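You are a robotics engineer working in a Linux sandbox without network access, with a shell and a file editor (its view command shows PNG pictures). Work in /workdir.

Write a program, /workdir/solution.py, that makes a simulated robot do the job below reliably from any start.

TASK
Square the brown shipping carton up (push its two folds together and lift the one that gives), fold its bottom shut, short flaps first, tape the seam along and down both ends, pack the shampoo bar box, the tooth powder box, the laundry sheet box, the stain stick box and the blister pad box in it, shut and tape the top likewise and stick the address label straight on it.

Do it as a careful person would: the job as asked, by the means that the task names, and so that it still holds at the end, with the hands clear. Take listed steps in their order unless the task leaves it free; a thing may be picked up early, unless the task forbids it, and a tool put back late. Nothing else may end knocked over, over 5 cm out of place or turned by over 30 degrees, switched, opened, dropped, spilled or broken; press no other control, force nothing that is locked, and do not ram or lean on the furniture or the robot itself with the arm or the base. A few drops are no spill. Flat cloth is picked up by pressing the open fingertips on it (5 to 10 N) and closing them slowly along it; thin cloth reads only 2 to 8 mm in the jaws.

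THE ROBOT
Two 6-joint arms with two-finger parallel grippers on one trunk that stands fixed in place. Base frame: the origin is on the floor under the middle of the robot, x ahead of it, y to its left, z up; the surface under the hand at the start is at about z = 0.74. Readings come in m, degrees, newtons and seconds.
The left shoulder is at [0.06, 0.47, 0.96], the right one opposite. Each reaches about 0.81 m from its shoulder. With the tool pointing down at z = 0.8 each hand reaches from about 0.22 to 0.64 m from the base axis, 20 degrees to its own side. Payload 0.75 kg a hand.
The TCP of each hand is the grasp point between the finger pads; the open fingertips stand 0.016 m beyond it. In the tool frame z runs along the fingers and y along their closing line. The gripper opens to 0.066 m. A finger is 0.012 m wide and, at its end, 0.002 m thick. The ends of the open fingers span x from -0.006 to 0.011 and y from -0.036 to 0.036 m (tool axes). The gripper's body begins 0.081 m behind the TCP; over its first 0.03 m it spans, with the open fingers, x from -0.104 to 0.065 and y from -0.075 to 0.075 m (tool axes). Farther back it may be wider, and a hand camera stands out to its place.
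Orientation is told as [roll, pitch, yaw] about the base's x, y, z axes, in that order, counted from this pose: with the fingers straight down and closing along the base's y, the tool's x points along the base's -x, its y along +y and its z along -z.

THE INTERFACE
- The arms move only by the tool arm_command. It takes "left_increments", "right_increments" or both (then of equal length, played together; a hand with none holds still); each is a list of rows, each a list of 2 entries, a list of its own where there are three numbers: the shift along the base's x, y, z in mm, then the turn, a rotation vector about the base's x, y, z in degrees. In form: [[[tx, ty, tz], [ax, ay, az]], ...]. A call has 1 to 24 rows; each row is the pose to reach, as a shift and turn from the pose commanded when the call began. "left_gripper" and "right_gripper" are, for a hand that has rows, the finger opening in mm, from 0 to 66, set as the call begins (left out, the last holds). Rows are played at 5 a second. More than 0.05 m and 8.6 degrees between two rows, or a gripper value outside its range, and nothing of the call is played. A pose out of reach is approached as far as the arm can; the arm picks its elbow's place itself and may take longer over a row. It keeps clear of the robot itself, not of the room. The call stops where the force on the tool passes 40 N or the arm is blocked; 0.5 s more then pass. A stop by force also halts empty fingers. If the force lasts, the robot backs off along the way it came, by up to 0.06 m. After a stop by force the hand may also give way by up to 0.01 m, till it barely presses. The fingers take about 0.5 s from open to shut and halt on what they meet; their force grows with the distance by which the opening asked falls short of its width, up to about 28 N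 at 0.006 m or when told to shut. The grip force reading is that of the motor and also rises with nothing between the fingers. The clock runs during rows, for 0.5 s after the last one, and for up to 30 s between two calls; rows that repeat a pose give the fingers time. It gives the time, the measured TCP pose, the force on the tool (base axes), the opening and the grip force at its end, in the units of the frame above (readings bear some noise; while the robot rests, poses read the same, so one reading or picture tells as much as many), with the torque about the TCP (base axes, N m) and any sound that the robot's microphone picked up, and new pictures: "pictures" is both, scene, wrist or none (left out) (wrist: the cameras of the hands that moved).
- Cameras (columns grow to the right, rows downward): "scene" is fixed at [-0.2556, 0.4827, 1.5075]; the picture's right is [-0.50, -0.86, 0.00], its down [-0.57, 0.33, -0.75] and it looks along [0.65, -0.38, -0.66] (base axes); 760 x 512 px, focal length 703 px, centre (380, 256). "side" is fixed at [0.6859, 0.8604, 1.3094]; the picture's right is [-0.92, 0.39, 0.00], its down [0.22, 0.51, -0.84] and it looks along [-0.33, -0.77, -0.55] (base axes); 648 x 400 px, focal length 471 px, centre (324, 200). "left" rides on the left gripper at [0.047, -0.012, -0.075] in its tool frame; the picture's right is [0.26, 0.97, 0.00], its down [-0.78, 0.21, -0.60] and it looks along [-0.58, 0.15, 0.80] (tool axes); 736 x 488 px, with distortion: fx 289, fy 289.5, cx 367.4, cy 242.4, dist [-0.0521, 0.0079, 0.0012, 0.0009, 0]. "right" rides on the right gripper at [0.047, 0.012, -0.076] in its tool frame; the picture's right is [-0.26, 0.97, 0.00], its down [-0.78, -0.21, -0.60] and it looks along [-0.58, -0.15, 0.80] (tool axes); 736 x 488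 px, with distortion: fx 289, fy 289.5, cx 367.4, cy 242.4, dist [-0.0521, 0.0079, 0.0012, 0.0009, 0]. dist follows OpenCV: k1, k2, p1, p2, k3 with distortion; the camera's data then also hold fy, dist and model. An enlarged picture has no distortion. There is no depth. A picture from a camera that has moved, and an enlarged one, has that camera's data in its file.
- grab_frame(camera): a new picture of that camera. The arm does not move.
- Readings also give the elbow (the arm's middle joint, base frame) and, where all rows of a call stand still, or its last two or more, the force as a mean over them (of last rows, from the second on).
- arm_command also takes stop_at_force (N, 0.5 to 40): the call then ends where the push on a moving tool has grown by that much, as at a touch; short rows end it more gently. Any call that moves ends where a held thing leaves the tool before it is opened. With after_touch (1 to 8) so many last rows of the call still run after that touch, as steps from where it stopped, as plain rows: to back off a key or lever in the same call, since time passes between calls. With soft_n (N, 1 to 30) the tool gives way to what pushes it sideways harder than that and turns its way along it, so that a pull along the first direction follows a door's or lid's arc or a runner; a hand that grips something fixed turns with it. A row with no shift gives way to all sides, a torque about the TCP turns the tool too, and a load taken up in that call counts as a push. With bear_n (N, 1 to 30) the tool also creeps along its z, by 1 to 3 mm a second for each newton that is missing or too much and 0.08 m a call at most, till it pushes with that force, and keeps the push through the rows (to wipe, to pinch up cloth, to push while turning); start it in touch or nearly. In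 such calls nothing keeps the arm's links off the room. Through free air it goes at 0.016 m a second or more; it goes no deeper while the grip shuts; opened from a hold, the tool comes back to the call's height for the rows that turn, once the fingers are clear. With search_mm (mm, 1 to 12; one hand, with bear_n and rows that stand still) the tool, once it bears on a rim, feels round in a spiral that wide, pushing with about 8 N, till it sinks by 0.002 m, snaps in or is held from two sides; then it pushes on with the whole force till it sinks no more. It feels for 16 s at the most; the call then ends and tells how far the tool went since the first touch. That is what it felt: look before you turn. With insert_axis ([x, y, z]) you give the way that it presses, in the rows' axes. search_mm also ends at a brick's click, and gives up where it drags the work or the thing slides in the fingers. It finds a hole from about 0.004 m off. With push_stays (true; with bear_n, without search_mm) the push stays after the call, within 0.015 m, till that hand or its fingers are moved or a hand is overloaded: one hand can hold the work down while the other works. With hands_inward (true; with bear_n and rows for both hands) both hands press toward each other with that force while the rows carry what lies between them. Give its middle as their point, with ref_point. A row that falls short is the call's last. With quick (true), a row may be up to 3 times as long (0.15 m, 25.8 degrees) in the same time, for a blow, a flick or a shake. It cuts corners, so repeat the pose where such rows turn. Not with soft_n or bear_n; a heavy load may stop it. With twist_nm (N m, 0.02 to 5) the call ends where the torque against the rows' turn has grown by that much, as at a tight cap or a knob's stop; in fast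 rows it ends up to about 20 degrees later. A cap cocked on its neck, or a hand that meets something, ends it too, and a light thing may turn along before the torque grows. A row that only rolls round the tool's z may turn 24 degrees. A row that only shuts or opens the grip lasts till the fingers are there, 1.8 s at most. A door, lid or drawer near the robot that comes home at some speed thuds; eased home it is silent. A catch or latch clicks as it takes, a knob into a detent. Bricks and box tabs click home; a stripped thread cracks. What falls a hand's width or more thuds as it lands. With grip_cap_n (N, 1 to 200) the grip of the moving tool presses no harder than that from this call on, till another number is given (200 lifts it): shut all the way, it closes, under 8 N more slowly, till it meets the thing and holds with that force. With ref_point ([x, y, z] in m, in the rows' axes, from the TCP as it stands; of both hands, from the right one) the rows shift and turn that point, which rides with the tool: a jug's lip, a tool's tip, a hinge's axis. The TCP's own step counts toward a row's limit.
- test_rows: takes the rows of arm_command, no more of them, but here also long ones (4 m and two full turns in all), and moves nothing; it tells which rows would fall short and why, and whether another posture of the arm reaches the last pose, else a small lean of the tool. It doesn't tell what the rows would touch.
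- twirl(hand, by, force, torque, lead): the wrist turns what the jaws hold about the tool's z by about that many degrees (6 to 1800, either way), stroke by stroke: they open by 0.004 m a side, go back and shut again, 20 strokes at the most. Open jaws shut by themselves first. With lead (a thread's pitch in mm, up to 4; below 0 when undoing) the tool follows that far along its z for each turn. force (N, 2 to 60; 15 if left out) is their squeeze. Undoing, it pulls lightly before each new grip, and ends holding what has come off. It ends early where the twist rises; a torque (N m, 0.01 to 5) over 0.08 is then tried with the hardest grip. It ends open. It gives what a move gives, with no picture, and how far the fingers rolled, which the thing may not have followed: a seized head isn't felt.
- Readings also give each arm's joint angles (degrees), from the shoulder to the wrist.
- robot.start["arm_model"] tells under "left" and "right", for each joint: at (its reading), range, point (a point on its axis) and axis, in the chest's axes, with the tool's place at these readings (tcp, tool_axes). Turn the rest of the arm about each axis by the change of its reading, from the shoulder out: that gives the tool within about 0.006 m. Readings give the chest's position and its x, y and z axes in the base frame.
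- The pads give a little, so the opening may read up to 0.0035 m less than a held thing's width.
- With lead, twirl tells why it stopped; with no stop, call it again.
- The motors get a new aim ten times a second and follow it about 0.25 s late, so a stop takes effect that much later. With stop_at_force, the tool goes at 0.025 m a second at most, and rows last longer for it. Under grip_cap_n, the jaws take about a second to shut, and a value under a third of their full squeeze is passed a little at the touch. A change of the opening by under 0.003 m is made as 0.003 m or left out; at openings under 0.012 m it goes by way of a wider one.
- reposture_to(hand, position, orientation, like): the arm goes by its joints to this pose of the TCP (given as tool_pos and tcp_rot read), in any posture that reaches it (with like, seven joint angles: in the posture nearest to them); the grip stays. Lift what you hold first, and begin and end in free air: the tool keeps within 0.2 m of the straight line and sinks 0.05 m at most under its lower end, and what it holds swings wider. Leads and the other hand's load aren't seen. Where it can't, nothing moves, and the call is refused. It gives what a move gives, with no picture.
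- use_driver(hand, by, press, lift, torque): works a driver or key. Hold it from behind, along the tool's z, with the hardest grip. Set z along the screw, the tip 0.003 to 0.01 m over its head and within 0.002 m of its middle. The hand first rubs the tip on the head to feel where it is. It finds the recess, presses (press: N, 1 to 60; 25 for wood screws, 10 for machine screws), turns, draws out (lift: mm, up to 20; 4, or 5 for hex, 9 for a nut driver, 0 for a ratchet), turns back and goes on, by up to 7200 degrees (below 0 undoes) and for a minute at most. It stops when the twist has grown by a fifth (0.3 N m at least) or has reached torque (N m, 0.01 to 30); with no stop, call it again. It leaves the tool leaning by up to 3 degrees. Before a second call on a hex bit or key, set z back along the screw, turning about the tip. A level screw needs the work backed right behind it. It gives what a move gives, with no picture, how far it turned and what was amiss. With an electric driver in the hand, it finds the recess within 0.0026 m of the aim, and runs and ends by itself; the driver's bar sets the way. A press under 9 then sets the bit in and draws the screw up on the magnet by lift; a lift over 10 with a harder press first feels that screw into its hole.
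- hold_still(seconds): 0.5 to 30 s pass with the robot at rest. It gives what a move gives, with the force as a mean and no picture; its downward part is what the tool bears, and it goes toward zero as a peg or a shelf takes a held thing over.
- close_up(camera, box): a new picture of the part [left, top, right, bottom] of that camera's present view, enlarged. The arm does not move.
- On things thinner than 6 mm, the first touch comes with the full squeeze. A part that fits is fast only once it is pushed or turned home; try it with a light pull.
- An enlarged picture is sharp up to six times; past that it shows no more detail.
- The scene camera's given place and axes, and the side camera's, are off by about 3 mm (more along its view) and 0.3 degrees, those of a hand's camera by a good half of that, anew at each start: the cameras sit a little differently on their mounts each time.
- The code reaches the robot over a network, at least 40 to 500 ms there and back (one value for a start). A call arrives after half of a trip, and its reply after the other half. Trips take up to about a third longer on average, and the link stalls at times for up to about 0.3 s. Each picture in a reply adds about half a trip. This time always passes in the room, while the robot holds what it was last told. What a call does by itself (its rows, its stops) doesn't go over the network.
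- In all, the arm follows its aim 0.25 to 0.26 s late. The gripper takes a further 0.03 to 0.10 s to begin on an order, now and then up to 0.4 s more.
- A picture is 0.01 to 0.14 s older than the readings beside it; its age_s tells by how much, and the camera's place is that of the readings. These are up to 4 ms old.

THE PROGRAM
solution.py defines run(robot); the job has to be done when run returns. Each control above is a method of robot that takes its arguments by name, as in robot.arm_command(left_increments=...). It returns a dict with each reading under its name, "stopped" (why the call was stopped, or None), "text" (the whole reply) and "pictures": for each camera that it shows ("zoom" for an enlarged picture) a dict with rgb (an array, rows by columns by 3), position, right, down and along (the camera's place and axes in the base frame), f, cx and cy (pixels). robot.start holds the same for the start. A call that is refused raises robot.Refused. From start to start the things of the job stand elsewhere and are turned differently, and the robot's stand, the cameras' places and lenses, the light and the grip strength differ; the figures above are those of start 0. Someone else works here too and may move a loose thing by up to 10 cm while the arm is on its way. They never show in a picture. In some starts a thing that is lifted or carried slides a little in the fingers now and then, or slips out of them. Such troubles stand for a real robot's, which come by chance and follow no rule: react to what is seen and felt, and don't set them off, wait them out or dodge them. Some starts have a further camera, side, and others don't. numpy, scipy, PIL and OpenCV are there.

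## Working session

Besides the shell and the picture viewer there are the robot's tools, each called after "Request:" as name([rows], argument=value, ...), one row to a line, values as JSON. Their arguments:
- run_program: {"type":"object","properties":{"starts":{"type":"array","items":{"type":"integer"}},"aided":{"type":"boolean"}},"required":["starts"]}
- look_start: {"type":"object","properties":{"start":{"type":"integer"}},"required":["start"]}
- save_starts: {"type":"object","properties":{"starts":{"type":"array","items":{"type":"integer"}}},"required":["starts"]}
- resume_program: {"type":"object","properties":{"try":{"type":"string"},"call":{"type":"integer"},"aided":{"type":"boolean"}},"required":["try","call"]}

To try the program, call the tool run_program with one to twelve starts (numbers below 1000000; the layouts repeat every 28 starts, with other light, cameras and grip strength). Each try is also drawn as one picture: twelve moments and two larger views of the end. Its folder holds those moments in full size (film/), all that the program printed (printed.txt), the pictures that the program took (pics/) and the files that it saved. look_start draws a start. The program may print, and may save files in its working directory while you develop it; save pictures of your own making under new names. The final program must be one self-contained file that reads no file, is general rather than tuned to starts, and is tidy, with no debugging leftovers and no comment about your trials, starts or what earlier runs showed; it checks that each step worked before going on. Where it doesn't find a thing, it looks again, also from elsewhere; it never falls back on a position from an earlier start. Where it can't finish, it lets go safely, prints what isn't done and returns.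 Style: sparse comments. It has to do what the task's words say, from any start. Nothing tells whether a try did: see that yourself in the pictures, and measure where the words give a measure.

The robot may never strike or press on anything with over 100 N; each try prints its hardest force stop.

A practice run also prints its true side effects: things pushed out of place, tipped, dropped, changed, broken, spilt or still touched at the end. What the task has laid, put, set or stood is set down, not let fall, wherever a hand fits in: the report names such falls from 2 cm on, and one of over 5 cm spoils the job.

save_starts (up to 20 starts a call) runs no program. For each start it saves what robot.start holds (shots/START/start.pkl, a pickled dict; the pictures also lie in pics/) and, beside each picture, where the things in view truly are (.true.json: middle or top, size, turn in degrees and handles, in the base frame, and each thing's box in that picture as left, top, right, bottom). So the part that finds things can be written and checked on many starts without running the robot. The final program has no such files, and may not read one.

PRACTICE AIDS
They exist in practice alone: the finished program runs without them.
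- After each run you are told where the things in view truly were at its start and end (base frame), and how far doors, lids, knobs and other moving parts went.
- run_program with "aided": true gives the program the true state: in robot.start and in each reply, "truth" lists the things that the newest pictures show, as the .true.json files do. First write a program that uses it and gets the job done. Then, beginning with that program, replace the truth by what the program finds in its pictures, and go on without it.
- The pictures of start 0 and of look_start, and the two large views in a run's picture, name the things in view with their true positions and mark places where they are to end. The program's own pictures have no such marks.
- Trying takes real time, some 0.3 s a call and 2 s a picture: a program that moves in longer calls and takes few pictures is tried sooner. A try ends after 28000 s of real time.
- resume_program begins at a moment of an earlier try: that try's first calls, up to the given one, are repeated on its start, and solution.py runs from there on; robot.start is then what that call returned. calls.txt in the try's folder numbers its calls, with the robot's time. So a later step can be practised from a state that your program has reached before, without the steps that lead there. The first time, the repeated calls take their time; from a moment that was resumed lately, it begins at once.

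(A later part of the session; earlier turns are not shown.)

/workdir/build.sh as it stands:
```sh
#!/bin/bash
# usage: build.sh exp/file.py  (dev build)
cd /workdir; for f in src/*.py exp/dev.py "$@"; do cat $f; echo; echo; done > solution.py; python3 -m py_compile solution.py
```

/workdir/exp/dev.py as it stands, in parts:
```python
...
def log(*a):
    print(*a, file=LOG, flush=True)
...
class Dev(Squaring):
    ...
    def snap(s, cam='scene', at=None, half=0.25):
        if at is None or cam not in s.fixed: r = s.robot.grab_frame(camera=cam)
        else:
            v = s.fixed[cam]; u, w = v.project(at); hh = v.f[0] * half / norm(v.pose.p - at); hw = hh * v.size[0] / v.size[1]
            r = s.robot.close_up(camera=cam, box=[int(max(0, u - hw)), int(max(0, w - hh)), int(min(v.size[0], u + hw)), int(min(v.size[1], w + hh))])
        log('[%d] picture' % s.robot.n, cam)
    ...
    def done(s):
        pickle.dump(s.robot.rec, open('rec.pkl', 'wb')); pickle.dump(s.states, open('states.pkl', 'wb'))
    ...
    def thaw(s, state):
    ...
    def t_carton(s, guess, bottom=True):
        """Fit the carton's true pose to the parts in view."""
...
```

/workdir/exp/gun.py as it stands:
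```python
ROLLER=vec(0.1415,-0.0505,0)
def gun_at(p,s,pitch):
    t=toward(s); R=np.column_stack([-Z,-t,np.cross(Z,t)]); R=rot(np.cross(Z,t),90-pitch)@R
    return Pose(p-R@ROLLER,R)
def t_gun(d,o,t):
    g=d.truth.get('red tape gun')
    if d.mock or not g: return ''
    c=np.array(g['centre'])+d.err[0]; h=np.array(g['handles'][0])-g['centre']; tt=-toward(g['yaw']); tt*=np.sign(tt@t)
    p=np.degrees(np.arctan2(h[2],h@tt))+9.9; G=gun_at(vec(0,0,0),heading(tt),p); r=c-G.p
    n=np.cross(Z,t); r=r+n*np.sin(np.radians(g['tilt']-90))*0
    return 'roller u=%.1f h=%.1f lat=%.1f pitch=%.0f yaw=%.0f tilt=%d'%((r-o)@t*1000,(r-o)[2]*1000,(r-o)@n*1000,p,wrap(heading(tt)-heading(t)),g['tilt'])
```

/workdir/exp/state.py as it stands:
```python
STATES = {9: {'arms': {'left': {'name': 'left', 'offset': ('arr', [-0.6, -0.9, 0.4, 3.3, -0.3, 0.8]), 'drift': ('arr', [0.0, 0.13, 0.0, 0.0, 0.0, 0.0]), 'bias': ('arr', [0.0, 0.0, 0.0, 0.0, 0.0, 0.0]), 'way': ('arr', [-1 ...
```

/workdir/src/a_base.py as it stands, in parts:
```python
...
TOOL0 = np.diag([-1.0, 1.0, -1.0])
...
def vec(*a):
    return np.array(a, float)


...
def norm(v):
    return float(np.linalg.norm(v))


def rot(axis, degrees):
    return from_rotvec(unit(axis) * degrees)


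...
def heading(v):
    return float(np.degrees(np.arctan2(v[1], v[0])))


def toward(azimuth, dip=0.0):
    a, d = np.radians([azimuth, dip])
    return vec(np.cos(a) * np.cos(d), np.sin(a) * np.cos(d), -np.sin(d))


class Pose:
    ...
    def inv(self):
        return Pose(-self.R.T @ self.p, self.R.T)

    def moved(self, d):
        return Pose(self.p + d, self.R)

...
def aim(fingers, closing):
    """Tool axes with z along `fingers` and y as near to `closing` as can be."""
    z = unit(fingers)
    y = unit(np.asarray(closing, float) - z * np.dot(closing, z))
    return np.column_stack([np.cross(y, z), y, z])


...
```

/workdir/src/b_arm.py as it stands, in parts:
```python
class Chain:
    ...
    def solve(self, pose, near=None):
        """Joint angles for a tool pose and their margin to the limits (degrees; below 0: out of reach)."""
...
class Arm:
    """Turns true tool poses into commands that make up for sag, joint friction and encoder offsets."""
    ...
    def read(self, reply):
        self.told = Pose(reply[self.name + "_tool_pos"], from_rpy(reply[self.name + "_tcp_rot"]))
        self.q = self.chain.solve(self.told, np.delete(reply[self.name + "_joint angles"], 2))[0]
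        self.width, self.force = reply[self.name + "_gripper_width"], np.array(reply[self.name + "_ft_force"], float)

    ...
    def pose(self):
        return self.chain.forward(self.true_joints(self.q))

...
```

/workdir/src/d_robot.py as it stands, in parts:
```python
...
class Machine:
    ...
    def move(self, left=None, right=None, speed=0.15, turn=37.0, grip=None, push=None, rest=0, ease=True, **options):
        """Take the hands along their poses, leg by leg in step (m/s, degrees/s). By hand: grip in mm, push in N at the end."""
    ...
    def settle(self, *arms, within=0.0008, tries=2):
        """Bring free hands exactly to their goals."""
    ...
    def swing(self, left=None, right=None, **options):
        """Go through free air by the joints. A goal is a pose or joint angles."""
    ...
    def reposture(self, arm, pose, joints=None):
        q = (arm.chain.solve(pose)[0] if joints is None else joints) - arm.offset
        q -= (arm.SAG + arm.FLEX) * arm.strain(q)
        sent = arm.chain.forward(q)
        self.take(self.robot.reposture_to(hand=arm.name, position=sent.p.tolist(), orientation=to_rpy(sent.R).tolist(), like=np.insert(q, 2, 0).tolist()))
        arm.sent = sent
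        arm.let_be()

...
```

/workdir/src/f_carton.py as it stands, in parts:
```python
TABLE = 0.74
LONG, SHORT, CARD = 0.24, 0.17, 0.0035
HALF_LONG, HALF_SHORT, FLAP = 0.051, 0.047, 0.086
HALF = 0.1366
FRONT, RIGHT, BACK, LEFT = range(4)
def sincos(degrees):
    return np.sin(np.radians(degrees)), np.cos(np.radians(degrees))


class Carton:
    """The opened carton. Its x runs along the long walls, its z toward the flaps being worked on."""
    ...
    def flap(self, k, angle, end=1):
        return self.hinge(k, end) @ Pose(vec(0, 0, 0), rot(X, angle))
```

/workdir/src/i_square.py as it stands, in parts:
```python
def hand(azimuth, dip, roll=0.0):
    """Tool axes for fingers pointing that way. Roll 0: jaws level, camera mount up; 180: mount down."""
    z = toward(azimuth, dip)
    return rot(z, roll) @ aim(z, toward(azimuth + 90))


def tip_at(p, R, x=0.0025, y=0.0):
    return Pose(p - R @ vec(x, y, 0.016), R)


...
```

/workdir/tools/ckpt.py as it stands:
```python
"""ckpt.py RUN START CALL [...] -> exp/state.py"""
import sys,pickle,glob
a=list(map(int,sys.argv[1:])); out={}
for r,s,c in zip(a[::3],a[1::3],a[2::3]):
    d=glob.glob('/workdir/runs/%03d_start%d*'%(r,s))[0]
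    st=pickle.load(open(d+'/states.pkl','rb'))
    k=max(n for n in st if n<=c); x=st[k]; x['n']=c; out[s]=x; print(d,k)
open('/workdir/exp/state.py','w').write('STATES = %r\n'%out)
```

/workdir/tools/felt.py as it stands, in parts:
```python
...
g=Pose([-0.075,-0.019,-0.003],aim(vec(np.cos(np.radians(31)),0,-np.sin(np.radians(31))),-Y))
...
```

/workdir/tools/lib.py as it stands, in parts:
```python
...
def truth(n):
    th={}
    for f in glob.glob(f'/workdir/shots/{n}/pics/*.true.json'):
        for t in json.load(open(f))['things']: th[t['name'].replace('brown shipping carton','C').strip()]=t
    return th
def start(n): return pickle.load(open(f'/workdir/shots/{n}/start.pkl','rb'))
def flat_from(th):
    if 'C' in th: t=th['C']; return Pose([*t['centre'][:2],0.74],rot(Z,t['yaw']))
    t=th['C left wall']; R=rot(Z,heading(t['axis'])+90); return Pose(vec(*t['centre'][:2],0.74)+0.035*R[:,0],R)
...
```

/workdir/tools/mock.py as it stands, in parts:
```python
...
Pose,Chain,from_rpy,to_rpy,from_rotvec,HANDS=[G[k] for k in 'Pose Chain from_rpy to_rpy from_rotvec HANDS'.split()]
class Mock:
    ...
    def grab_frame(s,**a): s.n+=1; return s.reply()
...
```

View /workdir/view/m.png

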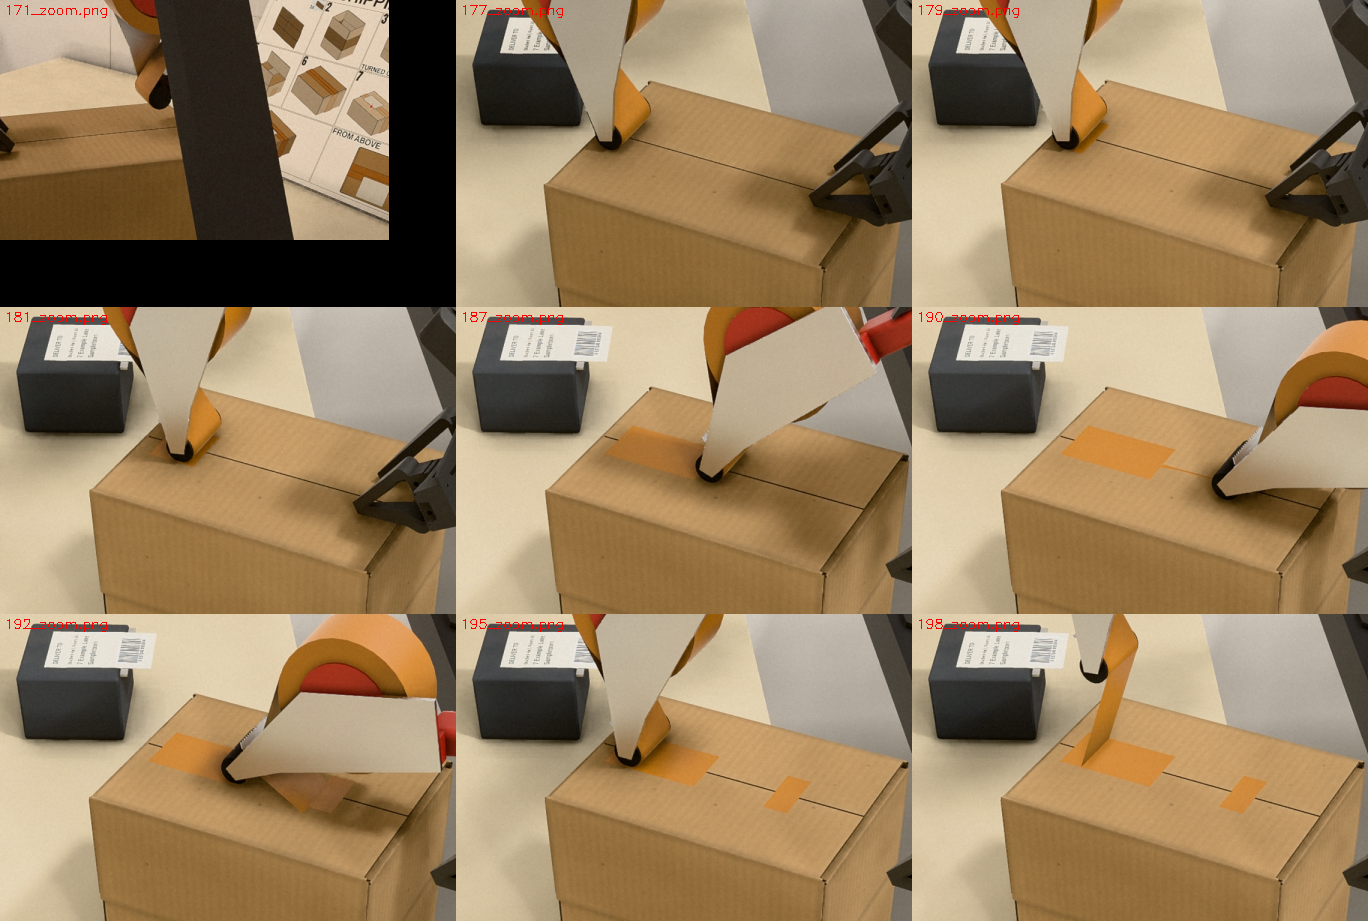

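```bash
cd /workdir; cat tools/layouts2.py; python - <<'E'
exec(open('/workdir/tools/lib.py').read())
for n in range(28):
    th=truth(n); F=flat_from(th); m=F@vec(0.085,0,0)
    s='%2d mid(%.2f,%5.2f) %4d |'%(n,m[0],m[1],heading(F.R[:,0]))
    for k in ('shampoo bar box','tooth powder box','laundry sheet box','stain stick box','blister pad box','red tape gun','address label'):
        t=th.get(k); s+=' %s(%.2f,%5.2f,%4d)'%(k[:2],*t['centre'][:2],t['yaw']) if t else ' %s(-)'%k[:2]
    print(s)
E
python tools/layouts2.py
```

```text
import json,pickle,glob,numpy as np
for s in range(28):
    th={}
    for f in glob.glob(f'shots/{s}/pics/*.true.json'):
        for t in json.load(open(f))['things']: th[t['name']]=t
    st=pickle.load(open(f'shots/{s}/start.pkl','rb'))
    def g(n):
        t=th.get(n)
        return '-' if t is None else '%.2f,%.2f,%d'%(*t.get('centre',t.get('top'))[:2],t['yaw'])
    print(s,'cart',g('brown shipping carton'),'in',g('brown shipping carton inside'),'lab',g('address label'),'gun',g('red tape gun'),'|',*[g(n+' box') for n in('shampoo bar','tooth powder','laundry sheet','stain stick','blister pad')], st['chest position'], st['arm_model']['left']['point'][1])
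    for n in th:
        if not any(k in n for k in('carton','box','label','gun')): print('   other',th[n])
    if s==10: print(th['red tape gun'])
 0 mid(0.44,-0.00)  -98 | sh(0.27, 0.30, -28) to(0.38, 0.28, -41) la(0.29, 0.47, -89) st(0.49, 0.27,-157) bl(0.45, 0.44, -33) re(-) ad(0.52,-0.45, -78)
 1 mid(0.33,-0.09)  -83 | sh(0.30, 0.20, 100) to(0.36, 0.37,  18) la(0.51, 0.34, 149) st(0.24, 0.33,-129) bl(0.56, 0.14, -24) re(-) ad(0.60,-0.46,-121)
 2 mid(0.35, 0.01)  -90 | sh(0.27, 0.51, 117) to(0.45, 0.50, -16) la(0.39, 0.30,-120) st(0.58, 0.13, -32) bl(0.54, 0.40, -84) re(-) ad(0.47,-0.44,-114)
 3 mid(0.45,-0.03)  -89 | sh(0.35, 0.23,-109) to(0.53, 0.41,-146) la(0.35, 0.42, -60) st(0.68, 0.29, -68) bl(0.68, 0.18,-123) re(-) ad(0.56,-0.48, -90)
 4 mid(0.45,-0.03)  -89 | sh(0.35, 0.21,-172) to(0.34, 0.33,   2) la(0.43, 0.35,-107) st(0.54, 0.24, 175) bl(0.66, 0.20,-173) re(-) ad(0.56,-0.48, -90)
 5 mid(0.36,-0.05)  -92 | sh(0.39, 0.43, -22) to(0.27, 0.45,  14) la(0.36, 0.31, 123) st(0.64, 0.08,  31) bl(0.55, 0.20,  -8) re(-) ad(0.63,-0.49,-102)
 6 mid(0.46,-0.07) -114 | sh(0.57, 0.21,-156) to(0.32, 0.42, 122) la(0.28, 0.14, 169) st(0.57, 0.35,  71) bl(0.41, 0.30,  90) re(-) ad(0.47,-0.58, -62)
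 7 mid(0.41, 0.05)   10 | sh(0.35, 0.50,-129) to(0.27, 0.27,  21) la(0.39, 0.35, -87) st(0.47, 0.29, -97) bl(0.51, 0.46,  89) re(-) ad(0.44,-0.46,-128)
 8 mid(0.41, 0.07) -112 | sh(0.27, 0.35,-158) to(0.36, 0.50,  77) la(0.47, 0.39,-105) st(0.63, 0.14,-147) bl(0.57, 0.44,-170) re(-) ad(0.47,-0.41,-109)
 9 mid(0.44, 0.01)  -93 | sh(0.37, 0.38,-178) to(0.51, 0.36, -23) la(0.60, 0.47,   5) st(0.55, 0.56,-170) bl(0.73, 0.31,  -6) re(-) ad(0.54,-0.46, -97)
10 mid(0.45, 0.12)  -90 | sh(0.41, 0.45,  90) to(0.31, 0.41,  48) la(0.52, 0.57, -46) st(0.65, 0.42,-125) bl(0.55, 0.44, -83) re(0.49,-0.16,  17) ad(0.50,-0.35,-122)
11 mid(0.50, 0.07)  -89 | sh(0.36, 0.34,  88) to(0.38, 0.53, -56) la(0.48, 0.38, -88) st(0.60, 0.41,  93) bl(0.73, 0.41, -45) re(0.52,-0.24,  10) ad(0.61,-0.38, -90)
12 mid(0.46, 0.01)  -91 | sh(0.57, 0.35, -37) to(0.42, 0.40,-170) la(0.71, 0.35, 110) st(0.66, 0.18,  49) bl(0.61, 0.45, -45) re(-) ad(0.61,-0.43, -90)
13 mid(0.44,-0.21)  -58 | sh(0.32, 0.05,  86) to(0.43, 0.08, 149) la(0.46, 0.38, 138) st(0.53, 0.17, -19) bl(0.66,-0.16,-106) re(0.46,-0.54,  12) ad(0.68,-0.55, -89)
14 mid(0.37,-0.02)  -93 | sh(0.43, 0.24,  29) to(0.24, 0.39,-124) la(0.60, 0.07,-116) st(0.42, 0.42, 128) bl(0.58, 0.26, 100) re(-) ad(0.50,-0.50,-112)
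15 mid(0.44, 0.14)  -88 | sh(0.63, 0.49, -11) to(0.49, 0.57, 104) la(0.38, 0.47, 158) st(0.65, 0.15,  90) bl(0.70, 0.35, 129) re(-) ad(0.68,-0.31, -81)
16 mid(0.41, 0.13)  -77 | sh(0.26, 0.38, -14) to(0.36, 0.59,  81) la(0.48, 0.54,  62) st(0.37, 0.47,  58) bl(0.60, 0.23, 137) re(-) ad(0.47,-0.35, -79)
17 mid(0.29,-0.02)  -89 | sh(0.39, 0.48, 154) to(0.26, 0.48, -83) la(0.32, 0.31,-169) st(0.58, 0.35,-153) bl(0.56, 0.07,-122) re(-) ad(0.53,-0.46, -69)
18 mid(0.42,-0.07)  -63 | sh(0.35, 0.30, -47) to(0.35, 0.44, 129) la(0.48, 0.44,-145) st(0.48, 0.27, 171) bl(0.62, 0.26, -43) re(-) ad(0.55,-0.49, -86)
19 mid(0.50, 0.11)  -86 | sh(0.44, 0.38, -67) to(0.46, 0.59, -41) la(0.70, 0.46, 101) st(0.71, 0.18,-135) bl(0.59, 0.40, -60) re(-) ad(0.54,-0.40, -77)
20 mid(0.46, 0.07)  -78 | sh(0.38, 0.40, 177) to(0.28, 0.37, 128) la(0.40, 0.50, 143) st(0.68, 0.21,  96) bl(0.62, 0.36,-146) re(-) ad(0.39,-0.39,-116)
21 mid(0.44, 0.10)  -85 | sh(0.39, 0.42, -93) to(0.41, 0.58,-131) la(0.57, 0.41, -89) st(0.69, 0.47,-165) bl(0.70, 0.26,  68) re(-) ad(0.64,-0.37, -74)
22 mid(0.41,-0.04)  -85 | sh(0.34, 0.30,  49) to(0.33, 0.45,  85) la(0.43, 0.28, -88) st(0.67, 0.17, 108) bl(0.57, 0.31,-175) re(-) ad(0.56,-0.48, -90)
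23 mid(0.49, 0.06)  -90 | sh(0.30, 0.20,-110) to(0.34, 0.46, -67) la(0.44, 0.52, 105) st(0.64, 0.31,  14) bl(0.39, 0.32, 166) re(0.44,-0.28,  -3) ad(0.43,-0.47, -82)
24 mid(0.40,-0.03)  -89 | sh(0.27, 0.31,  33) to(0.50, 0.24,  34) la(0.58, 0.37, -21) st(0.44, 0.41,   2) bl(0.60,-0.06, 166) re(0.42,-0.34,  10) ad(0.51,-0.48, -90)
25 mid(0.45, 0.07)  -89 | sh(0.41, 0.39,  78) to(0.63, 0.40, 109) la(0.67, 0.18, 175) st(0.62, 0.05,  87) bl(0.68, 0.30,  -1) re(-) ad(0.56,-0.38, -90)
26 mid(0.41, 0.06)  -95 | sh(0.50, 0.54, -27) to(0.39, 0.50,  83) la(0.30, 0.35, -26) st(0.45, 0.38, -91) bl(0.56, 0.41,  50) re(-) ad(0.65,-0.30, -75)
27 mid(0.39, 0.08) -112 | sh(0.47, 0.63,  33) to(0.33, 0.61,  56) la(0.29, 0.40, 141) st(0.52, 0.40, -81) bl(0.52, 0.54, -90) re(0.49,-0.17,  23) ad(0.45,-0.39, -83)
0 cart 0.45,0.08,-99 in 0.41,0.09,-99 lab 0.52,-0.45,-78 gun - | 0.27,0.30,-28 0.38,0.28,-41 0.29,0.47,-89 0.49,0.27,-157 0.45,0.44,-33 [0.0, 0.0001, 0.96] [0.06, 0.47, 0.0]
1 cart 0.32,-0.01,-84 in 0.28,-0.01,-84 lab 0.60,-0.46,-121 gun - | 0.30,0.20,100 0.36,0.37,18 0.51,0.34,149 0.24,0.33,-129 0.56,0.14,-24 [-0.0001, -0.0, 0.9599] [0.06, 0.47, 0.0]
2 cart 0.35,0.09,-91 in 0.31,0.10,-91 lab 0.47,-0.44,-114 gun - | 0.27,0.51,117 0.45,0.50,-16 0.39,0.30,-120 0.58,0.13,-32 0.54,0.40,-84 [0.0002, -0.0001, 0.9599] [0.06, 0.47, 0.0]
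3 cart 0.45,0.06,-90 in 0.41,0.06,-90 lab 0.56,-0.48,-90 gun - | 0.35,0.23,-109 0.53,0.41,-146 0.35,0.42,-60 0.68,0.29,-68 0.68,0.18,-123 [-0.0, -0.0001, 0.9599] [0.06, 0.47, 0.0]
4 cart 0.45,0.06,-90 in 0.41,0.06,-90 lab 0.56,-0.48,-90 gun - | 0.35,0.21,-172 0.34,0.33,2 0.43,0.35,-107 0.54,0.24,175 0.66,0.20,-173 [0.0, 0.0001, 0.96] [0.06, 0.47, 0.0]
5 cart 0.36,0.04,-93 in 0.32,0.04,-93 lab 0.63,-0.49,-102 gun - | 0.39,0.43,-22 0.27,0.45,14 0.36,0.31,123 0.64,0.08,31 0.55,0.20,-8 [0.0002, 0.0, 0.9597] [0.06, 0.47, 0.0]
6 cart 0.49,0.00,-115 in 0.45,0.02,-115 lab 0.47,-0.58,-62 gun - | 0.57,0.21,-156 0.32,0.42,122 0.28,0.14,169 0.57,0.35,71 0.41,0.30,90 [-0.0, -0.0, 0.96] [0.06, 0.47, 0.0]
7 cart - in 0.33,-0.01,10 lab 0.44,-0.46,-128 gun - | 0.35,0.50,-129 0.27,0.27,21 0.39,0.35,-87 0.47,0.29,-97 0.51,0.46,89 [-0.0, -0.0001, 0.96] [0.06, 0.47, 0.0]
8 cart 0.44,0.15,-113 in 0.40,0.17,-113 lab 0.47,-0.41,-109 gun - | 0.27,0.35,-158 0.36,0.50,77 0.47,0.39,-105 0.63,0.14,-147 0.57,0.44,-170 [0.0, 0.0, 0.96] [0.06, 0.47, 0.0]
9 cart 0.45,0.09,-94 in 0.40,0.10,-94 lab 0.54,-0.46,-97 gun - | 0.37,0.38,-178 0.51,0.36,-23 0.60,0.47,5 0.55,0.56,-170 0.73,0.31,-6 [0.0001, 0.0, 0.96] [0.06, 0.47, 0.0]
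10 cart 0.45,0.20,-91 in 0.41,0.21,-91 lab 0.50,-0.35,-122 gun 0.49,-0.16,17 | 0.41,0.45,90 0.31,0.41,48 0.52,0.57,-46 0.65,0.42,-125 0.55,0.44,-83 [0.0001, -0.0001, 0.96] [0.06, 0.47, 0.0]
{'name': 'red tape gun', 'centre': [0.491, -0.158, 0.769], 'size': [0.307, 0.125, 0.058], 'yaw': 17.0, 'tilt': 0, 'foot_top_z': [0.74, 0.798], 'handles': [[0.406, -0.201, 0.769]]}
11 cart 0.50,0.15,-90 in 0.46,0.15,-90 lab 0.61,-0.38,-90 gun 0.52,-0.24,10 | 0.36,0.34,88 0.38,0.53,-56 0.48,0.38,-88 0.60,0.41,93 0.73,0.41,-45 [-0.0, 0.0001, 0.9602] [0.06, 0.47, 0.0]
12 cart 0.46,0.10,-92 in 0.42,0.10,-92 lab 0.61,-0.43,-90 gun - | 0.57,0.35,-37 0.42,0.40,-170 0.71,0.35,110 0.66,0.18,49 0.61,0.45,-45 [0.0, -0.0, 0.96] [0.06, 0.47, 0.0]
13 cart 0.40,-0.13,-59 in 0.36,-0.16,-59 lab 0.68,-0.55,-89 gun 0.46,-0.54,12 | 0.32,0.05,86 0.43,0.08,149 0.46,0.38,138 0.53,0.17,-19 0.66,-0.16,-106 [0.0, 0.0001, 0.9601] [0.06, 0.47, 0.0]
14 cart 0.37,0.06,-94 in 0.33,0.06,-94 lab 0.50,-0.50,-112 gun - | 0.43,0.24,29 0.24,0.39,-124 0.60,0.07,-116 0.42,0.42,128 0.58,0.26,100 [0.0, -0.0, 0.9599] [0.06, 0.47, 0.0]
15 cart 0.44,0.22,-89 in 0.39,0.22,-89 lab 0.68,-0.31,-81 gun - | 0.63,0.49,-11 0.49,0.57,104 0.38,0.47,158 0.65,0.15,90 0.70,0.35,129 [0.0, -0.0, 0.9601] [0.06, 0.47, 0.0]
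16 cart 0.39,0.21,-78 in 0.34,0.20,-78 lab 0.47,-0.35,-79 gun - | 0.26,0.38,-14 0.36,0.59,81 0.48,0.54,62 0.37,0.47,58 0.60,0.23,137 [-0.0002, -0.0001, 0.96] [0.06, 0.47, 0.0]
17 cart 0.29,0.07,-90 in 0.25,0.07,-90 lab 0.53,-0.46,-69 gun - | 0.39,0.48,154 0.26,0.48,-83 0.32,0.31,-169 0.58,0.35,-153 0.56,0.07,-122 [-0.0002, -0.0001, 0.9601] [0.06, 0.47, 0.0]
18 cart 0.38,0.01,-64 in 0.34,-0.01,-64 lab 0.55,-0.49,-86 gun - | 0.35,0.30,-47 0.35,0.44,129 0.48,0.44,-145 0.48,0.27,171 0.62,0.26,-43 [-0.0001, 0.0001, 0.9602] [0.06, 0.47, 0.0]
19 cart 0.50,0.20,-87 in 0.45,0.19,-87 lab 0.54,-0.40,-77 gun - | 0.44,0.38,-67 0.46,0.59,-41 0.70,0.46,101 0.71,0.18,-135 0.59,0.40,-60 [-0.0002, 0.0002, 0.9601] [0.06, 0.47, 0.0]
20 cart 0.45,0.15,-79 in 0.40,0.15,-79 lab 0.39,-0.39,-116 gun - | 0.38,0.40,177 0.28,0.37,128 0.40,0.50,143 0.68,0.21,96 0.62,0.36,-146 [0.0003, 0.0001, 0.9602] [0.06, 0.47, 0.0]
21 cart 0.43,0.18,-86 in 0.39,0.18,-86 lab 0.64,-0.37,-74 gun - | 0.39,0.42,-93 0.41,0.58,-131 0.57,0.41,-89 0.69,0.47,-165 0.70,0.26,68 [0.0001, -0.0001, 0.96] [0.06, 0.47, 0.0]
22 cart 0.40,0.04,-86 in 0.36,0.04,-86 lab 0.56,-0.48,-90 gun - | 0.34,0.30,49 0.33,0.45,85 0.43,0.28,-88 0.67,0.17,108 0.57,0.31,-175 [-0.0, 0.0001, 0.96] [0.06, 0.47, 0.0]
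23 cart 0.49,0.14,-91 in 0.45,0.14,-91 lab 0.43,-0.47,-82 gun 0.44,-0.28,-3 | 0.30,0.20,-110 0.34,0.46,-67 0.44,0.52,105 0.64,0.31,14 0.39,0.32,166 [-0.0001, -0.0, 0.96] [0.06, 0.47, 0.0]
24 cart 0.40,0.06,-90 in 0.36,0.06,-90 lab 0.51,-0.48,-90 gun 0.42,-0.34,10 | 0.27,0.31,33 0.50,0.24,34 0.58,0.37,-21 0.44,0.41,2 0.60,-0.06,166 [0.0001, -0.0, 0.9598] [0.06, 0.47, 0.0]
25 cart 0.45,0.15,-90 in 0.41,0.15,-90 lab 0.56,-0.38,-90 gun - | 0.41,0.39,78 0.63,0.40,109 0.67,0.18,175 0.62,0.05,87 0.68,0.30,-1 [0.0001, 0.0, 0.9598] [0.06, 0.47, 0.0]
26 cart 0.42,0.14,-96 in 0.38,0.15,-96 lab 0.65,-0.30,-75 gun - | 0.50,0.54,-27 0.39,0.50,83 0.30,0.35,-26 0.45,0.38,-91 0.56,0.41,50 [-0.0001, 0.0001, 0.96] [0.06, 0.47, 0.0]
27 cart 0.42,0.16,-113 in 0.38,0.18,-113 lab 0.45,-0.39,-83 gun 0.49,-0.17,23 | 0.47,0.63,33 0.33,0.61,56 0.29,0.40,141 0.52,0.40,-81 0.52,0.54,-90 [0.0001, 0.0001, 0.9602] [0.06, 0.47, 0.0]
```

View /workdir/view/m.png

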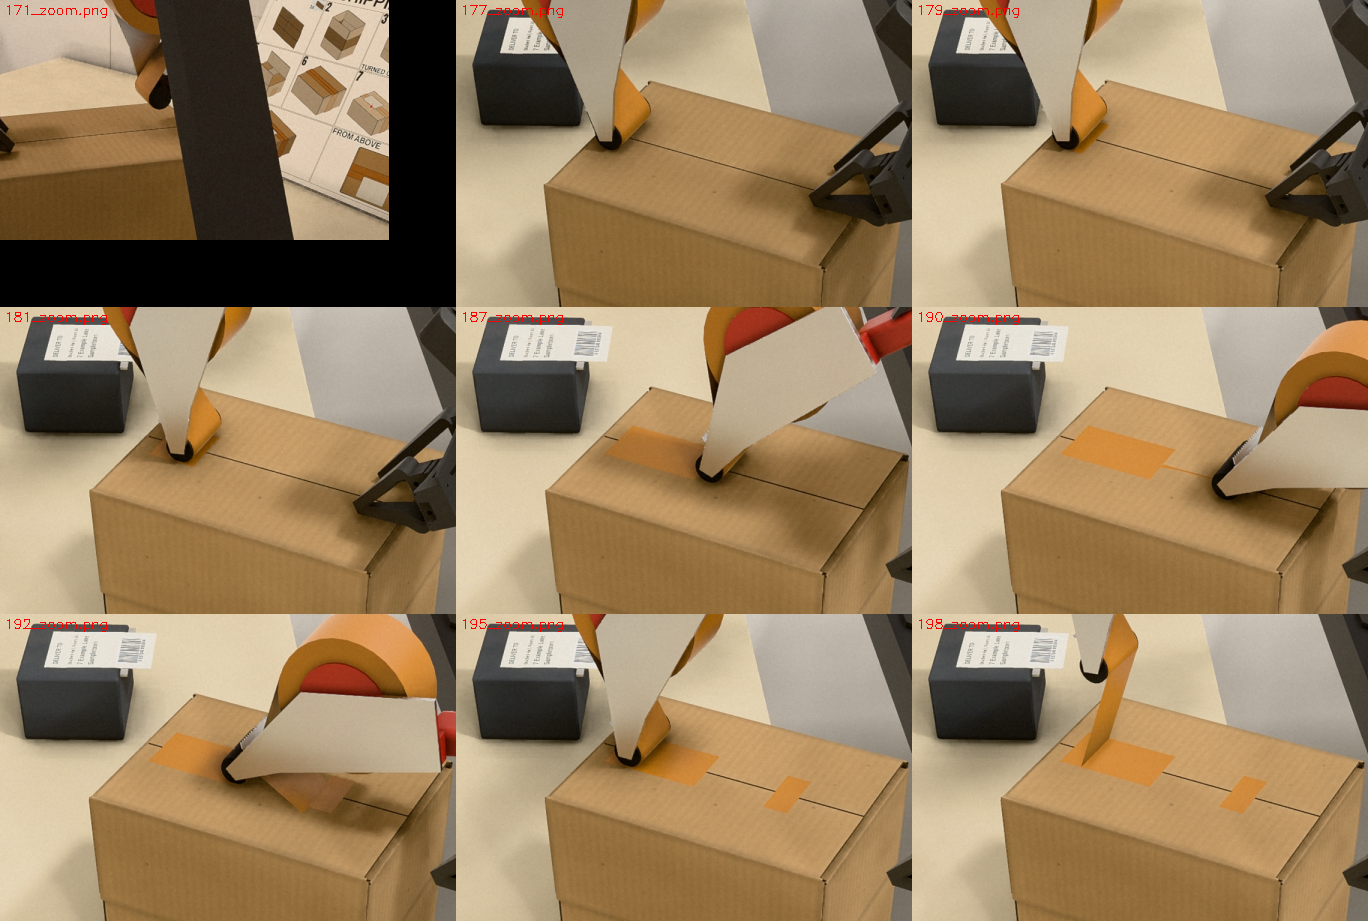

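```bash
cd /workdir; python tools/ckpt.py 28 9 83; cat > exp/e20.py <<'E'
def run(robot):
    d=Dev(robot); d.err=(vec(-0.0036,-0.0026,0),0); L,Rt=d.left,d.right
    try:
        if not d.mock: d.thaw(STATES[9])
        else: d.reposture(L,Pose([0.45,0.1,1.05],hand(-96,33,180))); d.reposture(Rt,Pose([0.35,-0.15,1.05],hand(84,33,180)))
        c=d.t_carton(Carton(Pose([0.404,-0.022,TABLE+HALF],rot(Z,-96)),90)); t=c.pose.R[:,0]; s=heading(t)
        on=lambda k,u,phi,r,out: c.flap(k,phi)@vec(u*(1 if k==BACK else -1),CARD+out+0.003*sincos(phi)[1],r)
        front=lambda phi,out=0,up=0: tip_at(on(FRONT,0.05,phi,0.066,out)+up*Z,hand(s+160,55,0))
        back=lambda phi,out=0,up=0: tip_at(on(BACK,-0.075,phi,0.06,out)+up*Z,hand(s,40,0),0.0075,0.025)
        log((back(90)@vec(0,0.025,0)-back(90).p)@c.pose.R[:,1])
        d.swing(back(22,0.012,0.07),front(22,0.015,0.07),grip={'left':50,'right':0}); d.move(back(22,0.012),front(22,0.015))
        d.move(right=[front(p) for p in np.linspace(22,93,6)],speed=0.05,tag='front')
        d.move([back(p) for p in np.linspace(22,90,6)],speed=0.05,tag='back'); L.point=vec(0.0075,0,0.016)
        d.move(push={'left':-14*Z},tag='hold'); d.snap('scene',c.pose.p,0.22)
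        d.move(right=Rt.goal.moved(0.08*Z-0.04*Y))
        d.swing(right=Pose([0.4,-0.3,1.0],TOOL0),grip={'right':66}); d.robot.grab_frame(camera='right')
        T_=d.truth['red tape gun'] if not d.mock else dict(centre=[0.45,-0.27],yaw=5); log(T_)
        G=Pose([*T_['centre'][:2],0.769],rot(Z,T_['yaw'])).moved(d.err[0]); d.keep['G']=G
        grasp=lambda al: Pose([-0.075,-0.019,-0.003],aim(toward(0,al),-Y))
        P=G@grasp(48); g=grasp(31)
        d.reposture(Rt,P.moved(0.13*Z))
        d.move(right=P.moved(0.03*Z)); d.settle(Rt,tries=1)
        d.move(right=P,speed=0.05)
        d.move(grip={'right':0},rest=3)
        Rt.load=[(-3.4*Z,g.inv()@vec(0.02,0,0))]; Rt.point=g.inv()@ROLLER
        d.move(right=P.moved(0.27*Z),speed=0.1,tag='lift')
        o=c.pose@vec(0,0,HALF_LONG+0.003)
        T=lambda u,h,pitch: gun_at(o+u*t+h*Z,s,pitch)@g
        def look(u=None):
            if u is not None: d.snap('scene',o+u*t,0.13)
            log(t_gun(d,o,t),d.robot.last['right_ft_torque'])
        d.swing(right=T(0.02,0.07,40),turn=30); d.move(right=T(-0.03,0.03,40),tag='above'); look()
        for h in(0.012,0.0,-0.008): d.move(right=T(-0.03,h,40),speed=0.03,rest=1,tag='down'); look()
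        d.move(push={'right':-7*Z},rest=1,tag='press'); look()
        d.move(right=T(0.04,-0.008,40),speed=0.03,tag='roll'); look(0.03)
        d.move(right=T(0.11,-0.008,40),speed=0.03,tag='roll'); look(0.08)
    finally: d.done()
E
./build.sh exp/state.py exp/gun.py exp/e20.py; python tools/mock.py 9; sed -e 's/ d=.*w=/ w=/' -e 's/#.*//' /tmp/mock/log.txt | cut -c1-150 | tail -26
```

```text
/workdir/runs/028_start9 80
call 27 row 4 right ['limit 1 q=[  13.   11.   86.   53.  101. -174.]']
start 9 calls 28 t 56
[10]  t=22.9 rt=0  | r [379 -116 1041] w=2.0 C=[447 91 742]/-94/0
[11]  t=25.8 rt=0  | r [404 -300 1006] w=2.0 C=[447 91 742]/-94/0
{'centre': [0.45, -0.27], 'yaw': 5}
[13] reposture t=28.8 rt=0  | r [376 -296 902] w=2.0 C=[447 91 742]/-94/0
[14]  t=30.5 rt=0  | r [377 -296 799] w=2.0 C=[447 91 742]/-94/0
[15]  t=31.4 rt=0  | r [369 -300 793] w=2.0 C=[447 91 742]/-94/0
[16]  t=32.9 rt=0  | r [374 -296 767] w=2.0 C=[447 91 742]/-94/0
[17]  t=34.4 rt=0  | r [374 -296 767] w=2.0 C=[447 91 742]/-94/0
[18] lift t=38.1 rt=0  | r [375 -296 1051] w=2.0 C=[447 91 742]/-94/0
[19]  t=42.2 rt=0  | r [383 -186 1173] w=2.0 C=[447 91 742]/-94/0
[20] above t=43.5 rt=0  | r [388 -134 1132] w=2.0 C=[447 91 742]/-94/0
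 [-0.01, -0.01, -0.01]
[21] down t=45.2 rt=0  | r [384 -136 1120] w=2.0 C=[447 91 742]/-94/0
 [-0.01, -0.01, -0.01]
[22] down t=46.7 rt=0  | r [387 -134 1099] w=2.0 C=[447 91 742]/-94/0
 [-0.01, -0.01, -0.01]
[23] down t=48.2 rt=0  | r [387 -134 1091] w=2.0 C=[447 91 742]/-94/0
 [-0.01, -0.01, -0.01]
[24] press t=49.9 rt=0  | r [388 -137 1084] w=2.0 C=[447 91 742]/-94/0
 [-0.01, -0.01, -0.01]
[25] roll t=53.2 rt=0  | r [379 -209 1092] w=2.0 C=[447 91 742]/-94/0
[26] picture scene
 [-0.01, -0.01, -0.01]
[27] roll t=56.5 rt=0  | r [371 -278 1090] w=2.0 C=[447 91 742]/-94/0
[28] picture scene
 [-0.01, -0.01, -0.01]
```

```bash
cd /workdir; cat > tools/d_tape2.py <<'E'
exec(open('/workdir/tools/lib.py').read()); exec(open('/workdir/exp/gun.py').read())
ch=Arm('right',start(0)).chain
grasp=lambda al: Pose([-0.075,-0.019,-0.003],aim(toward(0,al),-Y)); g=grasp(31)
for x,y,yaw in ((.52,-.24,10),(.46,-.54,12),(.42,-.34,10),(.49,-.17,23),(.44,-.28,-3)):
    print('pick',x,y,np.round(ch.solve(Pose([x,y,.769],rot(Z,yaw))@grasp(48))[0]))
for top in(0.93,0.848):
  for y in(-0.1,0,0.1):
    for s in(-90,-105,-120,-135):
        t=toward(s); o=vec(0.40,y,top); out=[]
        for u,h,p in((-0.03,0,45),(0.12,0,45),(0.135,-0.055,40),(0.135,-0.055,25),(0.135,-0.055,10)):
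            P=gun_at(o+u*t+h*Z,s,p)@g; q,m=ch.solve(P)
            out.append('%3d %4d%4d%5d'%(1000*norm(P@vec(0,0,-.2)-ch.shoulder),*q[3:]))
        print(top,'%4.1f'%y,'%4d'%s,' | '.join(out))
E
python tools/d_tape2.py
```

```text
pick 0.52 -0.24 [  34.   29.  129. -136.   23.  -23.]
pick 0.46 -0.54 [-33.  25. 144. 123.  35.  15.]
pick 0.42 -0.34 [  25.   22.  157. -164.   41.   -0.]
pick 0.49 -0.17 [  39.   30.  127. -148.   21.  -18.]
pick 0.44 -0.28 [  47.   25.  142. -116.   35.  -18.]
0.93 -0.1  -90 535   51 108 -165 | 514   44 120  178 | 480   41 114  163 | 464   45 116  146 | 462   47 119  130
0.93 -0.1 -105 481   52  92 -160 | 432   47 107 -176 | 383   46 102  166 | 350   48 103  143 | 339   49 105  121
0.93 -0.1 -120 432   53  76 -151 | 359   51  94 -164 | 292   52  91  175 | 236   55  95  144 | 211   52  95  113
0.93 -0.1 -135 394   50  58 -137 | 306   51  75 -141 | 223   58  74 -161 | 136   65  91  163 |  80   50  89  105
0.93  0.0  -90 571   53 103 -152 | 523   49 111 -170 | 482   48 105  173 | 452   53 106  153 | 442   57 109  134
0.93  0.0 -105 517   52  84 -149 | 440   51  94 -164 | 382   53  89  176 | 332   60  91  150 | 308   63  95  123
0.93  0.0 -120 471   51  66 -140 | 372   53  76 -151 | 296   60  71 -171 | 218   73  76  154 | 172   78  84  114
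0.93  0.0 -135 440   44  48 -124 | 333   43  50 -123 | 247   58  39 -143 | 146   96  35  169 |  63  139  71  103
0.93  0.1  -90 621   56 106 -133 | 551   52 105 -159 | 504   53  98 -177 | 463   61  97  160 | 444   67 101  139
0.93  0.1 -105 568   50  82 -137 | 470   52  84 -154 | 407   58  78 -173 | 343   71  79  156 | 308   79  86  127
0.93  0.1 -120 527   46  62 -128 | 409   51  62 -140 | 332   64  54 -162 | 244   90  56  157 | 187  108  74  114
0.93  0.1 -135 502   36  45 -110 | 385   35  38 -109 | 304   56  22 -134 | 210  145  22  130 | 146  173  64   97
0.848 -0.1  -90 499   48  98 -176 | 477   39 109  168 | 454   38 104  154 | 452   42 107  137 | 467   44 112  123
0.848 -0.1 -105 441   52  83 -171 | 387   45  96  172 | 350   44  90  155 | 334   47  93  131 | 346   47  96  111
0.848 -0.1 -120 387   57  67 -164 | 303   51  84 -177 | 247   53  79  159 | 211   55  82  126 | 221   52  82   96
0.848 -0.1 -135 344   60  49 -153 | 239   56  64 -156 | 160   66  63  177 |  87   69  75  125 | 104   61  62   65
0.848  0.0  -90 537   51  93 -165 | 487   45 101  178 | 456   46  96  163 | 440   51  99  143 | 447   54 104  125
0.848  0.0 -105 480   54  76 -161 | 396   51  85 -177 | 349   54  80  164 | 315   61  83  136 | 315   62  89  111
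0.848  0.0 -120 430   57  58 -154 | 318   57  66 -165 | 253   67  63  169 | 191   80  70  129 | 185   81  80   89
0.848  0.0 -135 396   57  38 -141 | 272   57  39 -142 | 193   87  33 -179 | 102  133  53  119 |  92  136 114   67
0.848  0.1  -90 590   52  94 -149 | 516   50  95 -171 | 479   52  90  172 | 451   60  91  149 | 449   65  97  130
0.848  0.1 -105 535   53  72 -149 | 428   55  75 -167 | 376   62  70  172 | 326   74  74  141 | 315   80  84  113
0.848  0.1 -120 490   53  53 -142 | 361   59  53 -156 | 294   77  48  175 | 221  104  59  131 | 199  113  82   92
0.848  0.1 -135 464   47  34 -125 | 334   53  26 -130 | 262  106  19  172 | 183  162  45  110 | 161  174  93   93
```

```bash
cd /workdir; for r in 009_start12 010_start12 011_start11 012_start23 013_start12 014_start12 015_start2; do echo == $r; grep -n -E "grasp|aim\(" runs/$r/solution.py | grep -i -E "G@|grasp|al" | grep -v "def aim" | cut -c1-210 | tail -3; grep -i "gun\|tilt" runs/$r/log.txt | cut -c1-200 | tail -3; done
```

```text
== 009_start12
     parts: {'back b': 0.0, 'back t': 0.0, 'back wall': 178.0, 'front b': 0.0, 'front t': 0.0, 'left b': 0.0, 'left t': 0.0, 'left wall': 2.0} {'C': ([0.465, 0.166, 0.745], -91.0, 1), 'red tape gun': 
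     parts: {'back b': 0.0, 'back t': 0.0, 'back wall': 178.0, 'front b': 0.0, 'front t': 0.0, 'left b': 0.0, 'left t': 0.0, 'left wall': 2.0} {'C': ([0.464, 0.167, 0.746], -90.0, 2), 'red tape gun': 
     parts: {'back b': 0.0, 'back t': 0.0, 'back wall': 178.0, 'front b': 0.0, 'front t': 0.0, 'left b': 0.0, 'left t': 0.0, 'left wall': 2.0} {'C': ([0.465, 0.158, 0.746], -90.0, 2), 'red tape gun': 
== 010_start12
     parts: {'back b': 0.0, 'back t': 0.0, 'back wall': 178.0, 'front b': 0.0, 'front t': 0.0, 'left b': 0.0, 'left t': 0.0, 'left wall': 2.0} {'C': ([0.471, 0.17, 0.742], -90.0, 0), 'red tape gun': (
     parts: {'back b': 0.0, 'back t': 0.0, 'back wall': 178.0, 'front b': 0.0, 'front t': 0.0, 'left b': 0.0, 'left t': 0.0, 'left wall': 2.0} {'C': ([0.471, 0.17, 0.742], -90.0, 0), 'red tape gun': (
     parts: {'back b': 0.0, 'back t': 0.0, 'back wall': 178.0, 'front b': 0.0, 'front t': 0.0, 'left b': 0.0, 'left t': 0.0, 'left wall': 2.0} {'C': ([0.471, 0.17, 0.742], -90.0, 0), 'red tape gun': (
== 011_start11
299:        R=d.jump('right',[Pose(p+0.18*Z,aim(z,Z)),Pose(p+0.18*Z,aim(z,-Z))],flip=False).R
     parts: {'back b': 0.6, 'back t': 0.0, 'back wall': 178.0, 'front b': 0.0, 'front t': 0.1, 'left b': 0.0, 'left wall': 2.0, 'right b': -0.2} {'C': ([0.539, 0.16, 0.742], -89.0, 0), 'red tape gun':
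     parts: {'back b': 0.8, 'back t': 0.0, 'back wall': 178.0, 'front b': 0.0, 'front t': 0.1, 'left b': 0.0, 'left wall': 2.0, 'right b': -0.3} {'C': ([0.547, 0.161, 0.742], -88.0, 0), 'red tape gun'
     parts: {'back b': 1.0, 'back t': 0.0, 'back wall': 178.0, 'front b': 0.0, 'front t': 0.1, 'left b': 0.0, 'left wall': 2.0, 'right b': -0.5} {'C': ([0.569, 0.147, 0.742], -94.0, 0), 'red tape gun'
== 012_start23
301:    P=Pose(g@vec(-0.055,-0.019,-0.008),aim(-Z,-g.R[:,1]))
{'name': 'red tape gun', 'centre': [0.436, -0.29, 0.847], 'size': [0.307, 0.125, 0.058], 'yaw': -3.0, 'tilt': 35, 'foot_top_z': [0.733, 0.961], 'handles': [[0.359, -0.303, 0.902]]}
{'name': 'red tape gun', 'centre': [0.507, -0.026, 0.968], 'size': [0.307, 0.125, 0.058], 'yaw': 57.0, 'tilt': 129, 'foot_top_z': [0.83, 1.106], 'handles': [[0.46, -0.066, 1.041]]}
{'name': 'red tape gun', 'centre': [0.507, -0.026, 0.969], 'size': [0.307, 0.125, 0.058], 'yaw': 57.0, 'tilt': 129, 'foot_top_z': [0.831, 1.107], 'handles': [[0.461, -0.066, 1.041]]}
== 013_start12
560:    g=Pose([-0.075,-0.019,-0.003],aim(vec(np.cos(al),0,-np.sin(al)),Y))
561:    P=G@g; hold=tip_at(F@vec(0.0,0,0.012),aim(toward(-50,80),toward(40)))
[36] truth bw=178.0 lw=2.0 rw=2.0 C [0.488, 0.083, 0.742] -89.0 0 gun [0.547, -0.295, 0.769] 2.0 0
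[37] truth bw=178.0 lw=2.0 rw=2.0 C [0.488, 0.083, 0.742] -89.0 0 gun [0.547, -0.295, 0.769] 2.0 0
[39] truth bw=178.0 lw=2.0 rw=2.0 C [0.488, 0.083, 0.742] -89.0 0 gun [0.547, -0.295, 0.769] 2.0 0
== 014_start12
558:    grasp=lambda al: Pose([-0.075,-0.019,-0.003],aim(vec(np.cos(np.radians(al)),0,-np.sin(np.radians(al))),Y))
559:    P=G@grasp(48); g=grasp(32); hold=tip_at(F@vec(-0.06,0,0.008),aim(toward(-50,80),toward(40)))
[38] truth bw=178.0 lw=2.0 rw=2.0 C [0.465, 0.086, 0.742] -93.0 0 gun [0.532, -0.303, 0.769] 8.0 0
[40] truth bw=178.0 lw=2.0 rw=2.0 C [0.466, 0.086, 0.742] -93.0 0 gun [0.532, -0.303, 0.769] 8.0 0
[42] truth bw=178.0 lw=2.0 rw=2.0 C [0.466, 0.085, 0.742] -93.0 0 gun [0.532, -0.303, 0.769] 8.0 0
== 015_start2
[47] truth bw=178.0 ftf=1.0 ltf=-0.6 lw=2.0 rw=2.0 C [0.348, 0.009, 0.818] -86.0 40 gun [0.406, -0.268, 0.769] 7.0 0
[49] truth bw=178.0 ftf=1.0 ltf=-0.6 lw=2.0 rw=2.0 C [0.347, 0.012, 0.822] -87.0 43 gun [0.406, -0.268, 0.769] 7.0 0
[51] truth bw=178.0 ftf=1.0 ltf=-0.6 lw=2.0 rw=2.0 C [0.347, 0.012, 0.823] -87.0 43 gun [0.406, -0.268, 0.769] 7.0 0
```

```bash
cd /workdir; sed -i 's/aim(toward(0,al),-Y)/aim(toward(0,al),Y)/; s/d.reposture(Rt,P.moved(0.13\*Z))/P0=P.moved(0.13*Z); d.reposture(Rt,P0,Rt.chain.solve(P0,vec(0,0,0,0,-30,0))[0])/; s/g=grasp(31)/g=grasp(32)/' exp/e20.py; sed -i 's/d.swing(right=T(0.02,0.07,40),turn=30);/d.reposture(Rt,T(0.02,0.07,40));/' exp/e20.py; ./build.sh exp/state.py exp/gun.py exp/e20.py; python tools/mock.py 9; grep '| [lr]' /tmp/mock/log.txt | sed -e 's/ d=[^q]*q=/ q=/g' -e 's/#.*//' | cut -c1-150 | tail -21
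```

```text
start 9 calls 28 t 56
[4]  t=12.4 rt=0  | l [466 52 1086] q=[32 29 57 47 72 -71] | r [317 -67 1089] q=[55 0 91 6 53 -11] 
[5]  t=13.9 rt=0  | l [466 52 1012] q=[32 30 70 51 63 -81] | r [315 -68 1014] q=[55 2 103 8 39 -13] 
[6] front t=16.8 rt=0  | r [379 -76 945] q=[47 13 103 19 31 -30] 
[7] back t=19.5 rt=0  | l [413 58 951] q=[35 24 91 59 52 -94] 
[8] hold t=21.4 rt=0  | l [410 62 940] q=[35 25 92 57 52 -94] 
[10]  t=22.9 rt=0  | r [379 -116 1041] q=[43 1 99 17 44 -30] 
[11]  t=25.8 rt=0  | r [404 -300 1006] q=[26 5 94 0 80 27] 
[13] reposture t=28.8 rt=0  | r [376 -296 902] q=[42 -5 141 106 -25 -78] 
[14]  t=30.5 rt=0  | r [377 -297 799] q=[42 17 144 55 -29 -23] 
[15]  t=31.4 rt=0  | r [368 -299 793] q=[42 17 145 56 -29 -23] 
[16]  t=32.9 rt=0  | r [374 -296 767] q=[42 24 143 47 -33 -13] 
[17]  t=34.4 rt=0  | r [374 -296 767] q=[42 24 143 47 -33 -13] 
[18] lift t=38.1 rt=0  | r [375 -295 1051] q=[42 -22 124 145 -44 -125] 
[19] reposture t=41.1 rt=0  | r [379 -186 1177] q=[19 15 64 59 106 23] 
[20] above t=42.6 rt=0  | r [387 -134 1132] q=[25 20 65 58 99 21] 
[21] down t=44.3 rt=0  | r [383 -136 1123] q=[25 19 69 58 97 18] 
[22] down t=45.8 rt=0  | r [387 -134 1099] q=[25 20 72 58 95 16] 
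[23] down t=47.3 rt=0  | r [387 -134 1091] q=[25 21 73 58 95 15] 
[24] press t=49.0 rt=0  | r [387 -137 1084] q=[25 21 73 56 95 16] 
[25] roll t=52.3 rt=0  | r [378 -209 1092] q=[17 13 83 54 100 9] 
[27] roll t=55.6 rt=0  | r [370 -278 1091] q=[7 9 89 51 106 2] 
```

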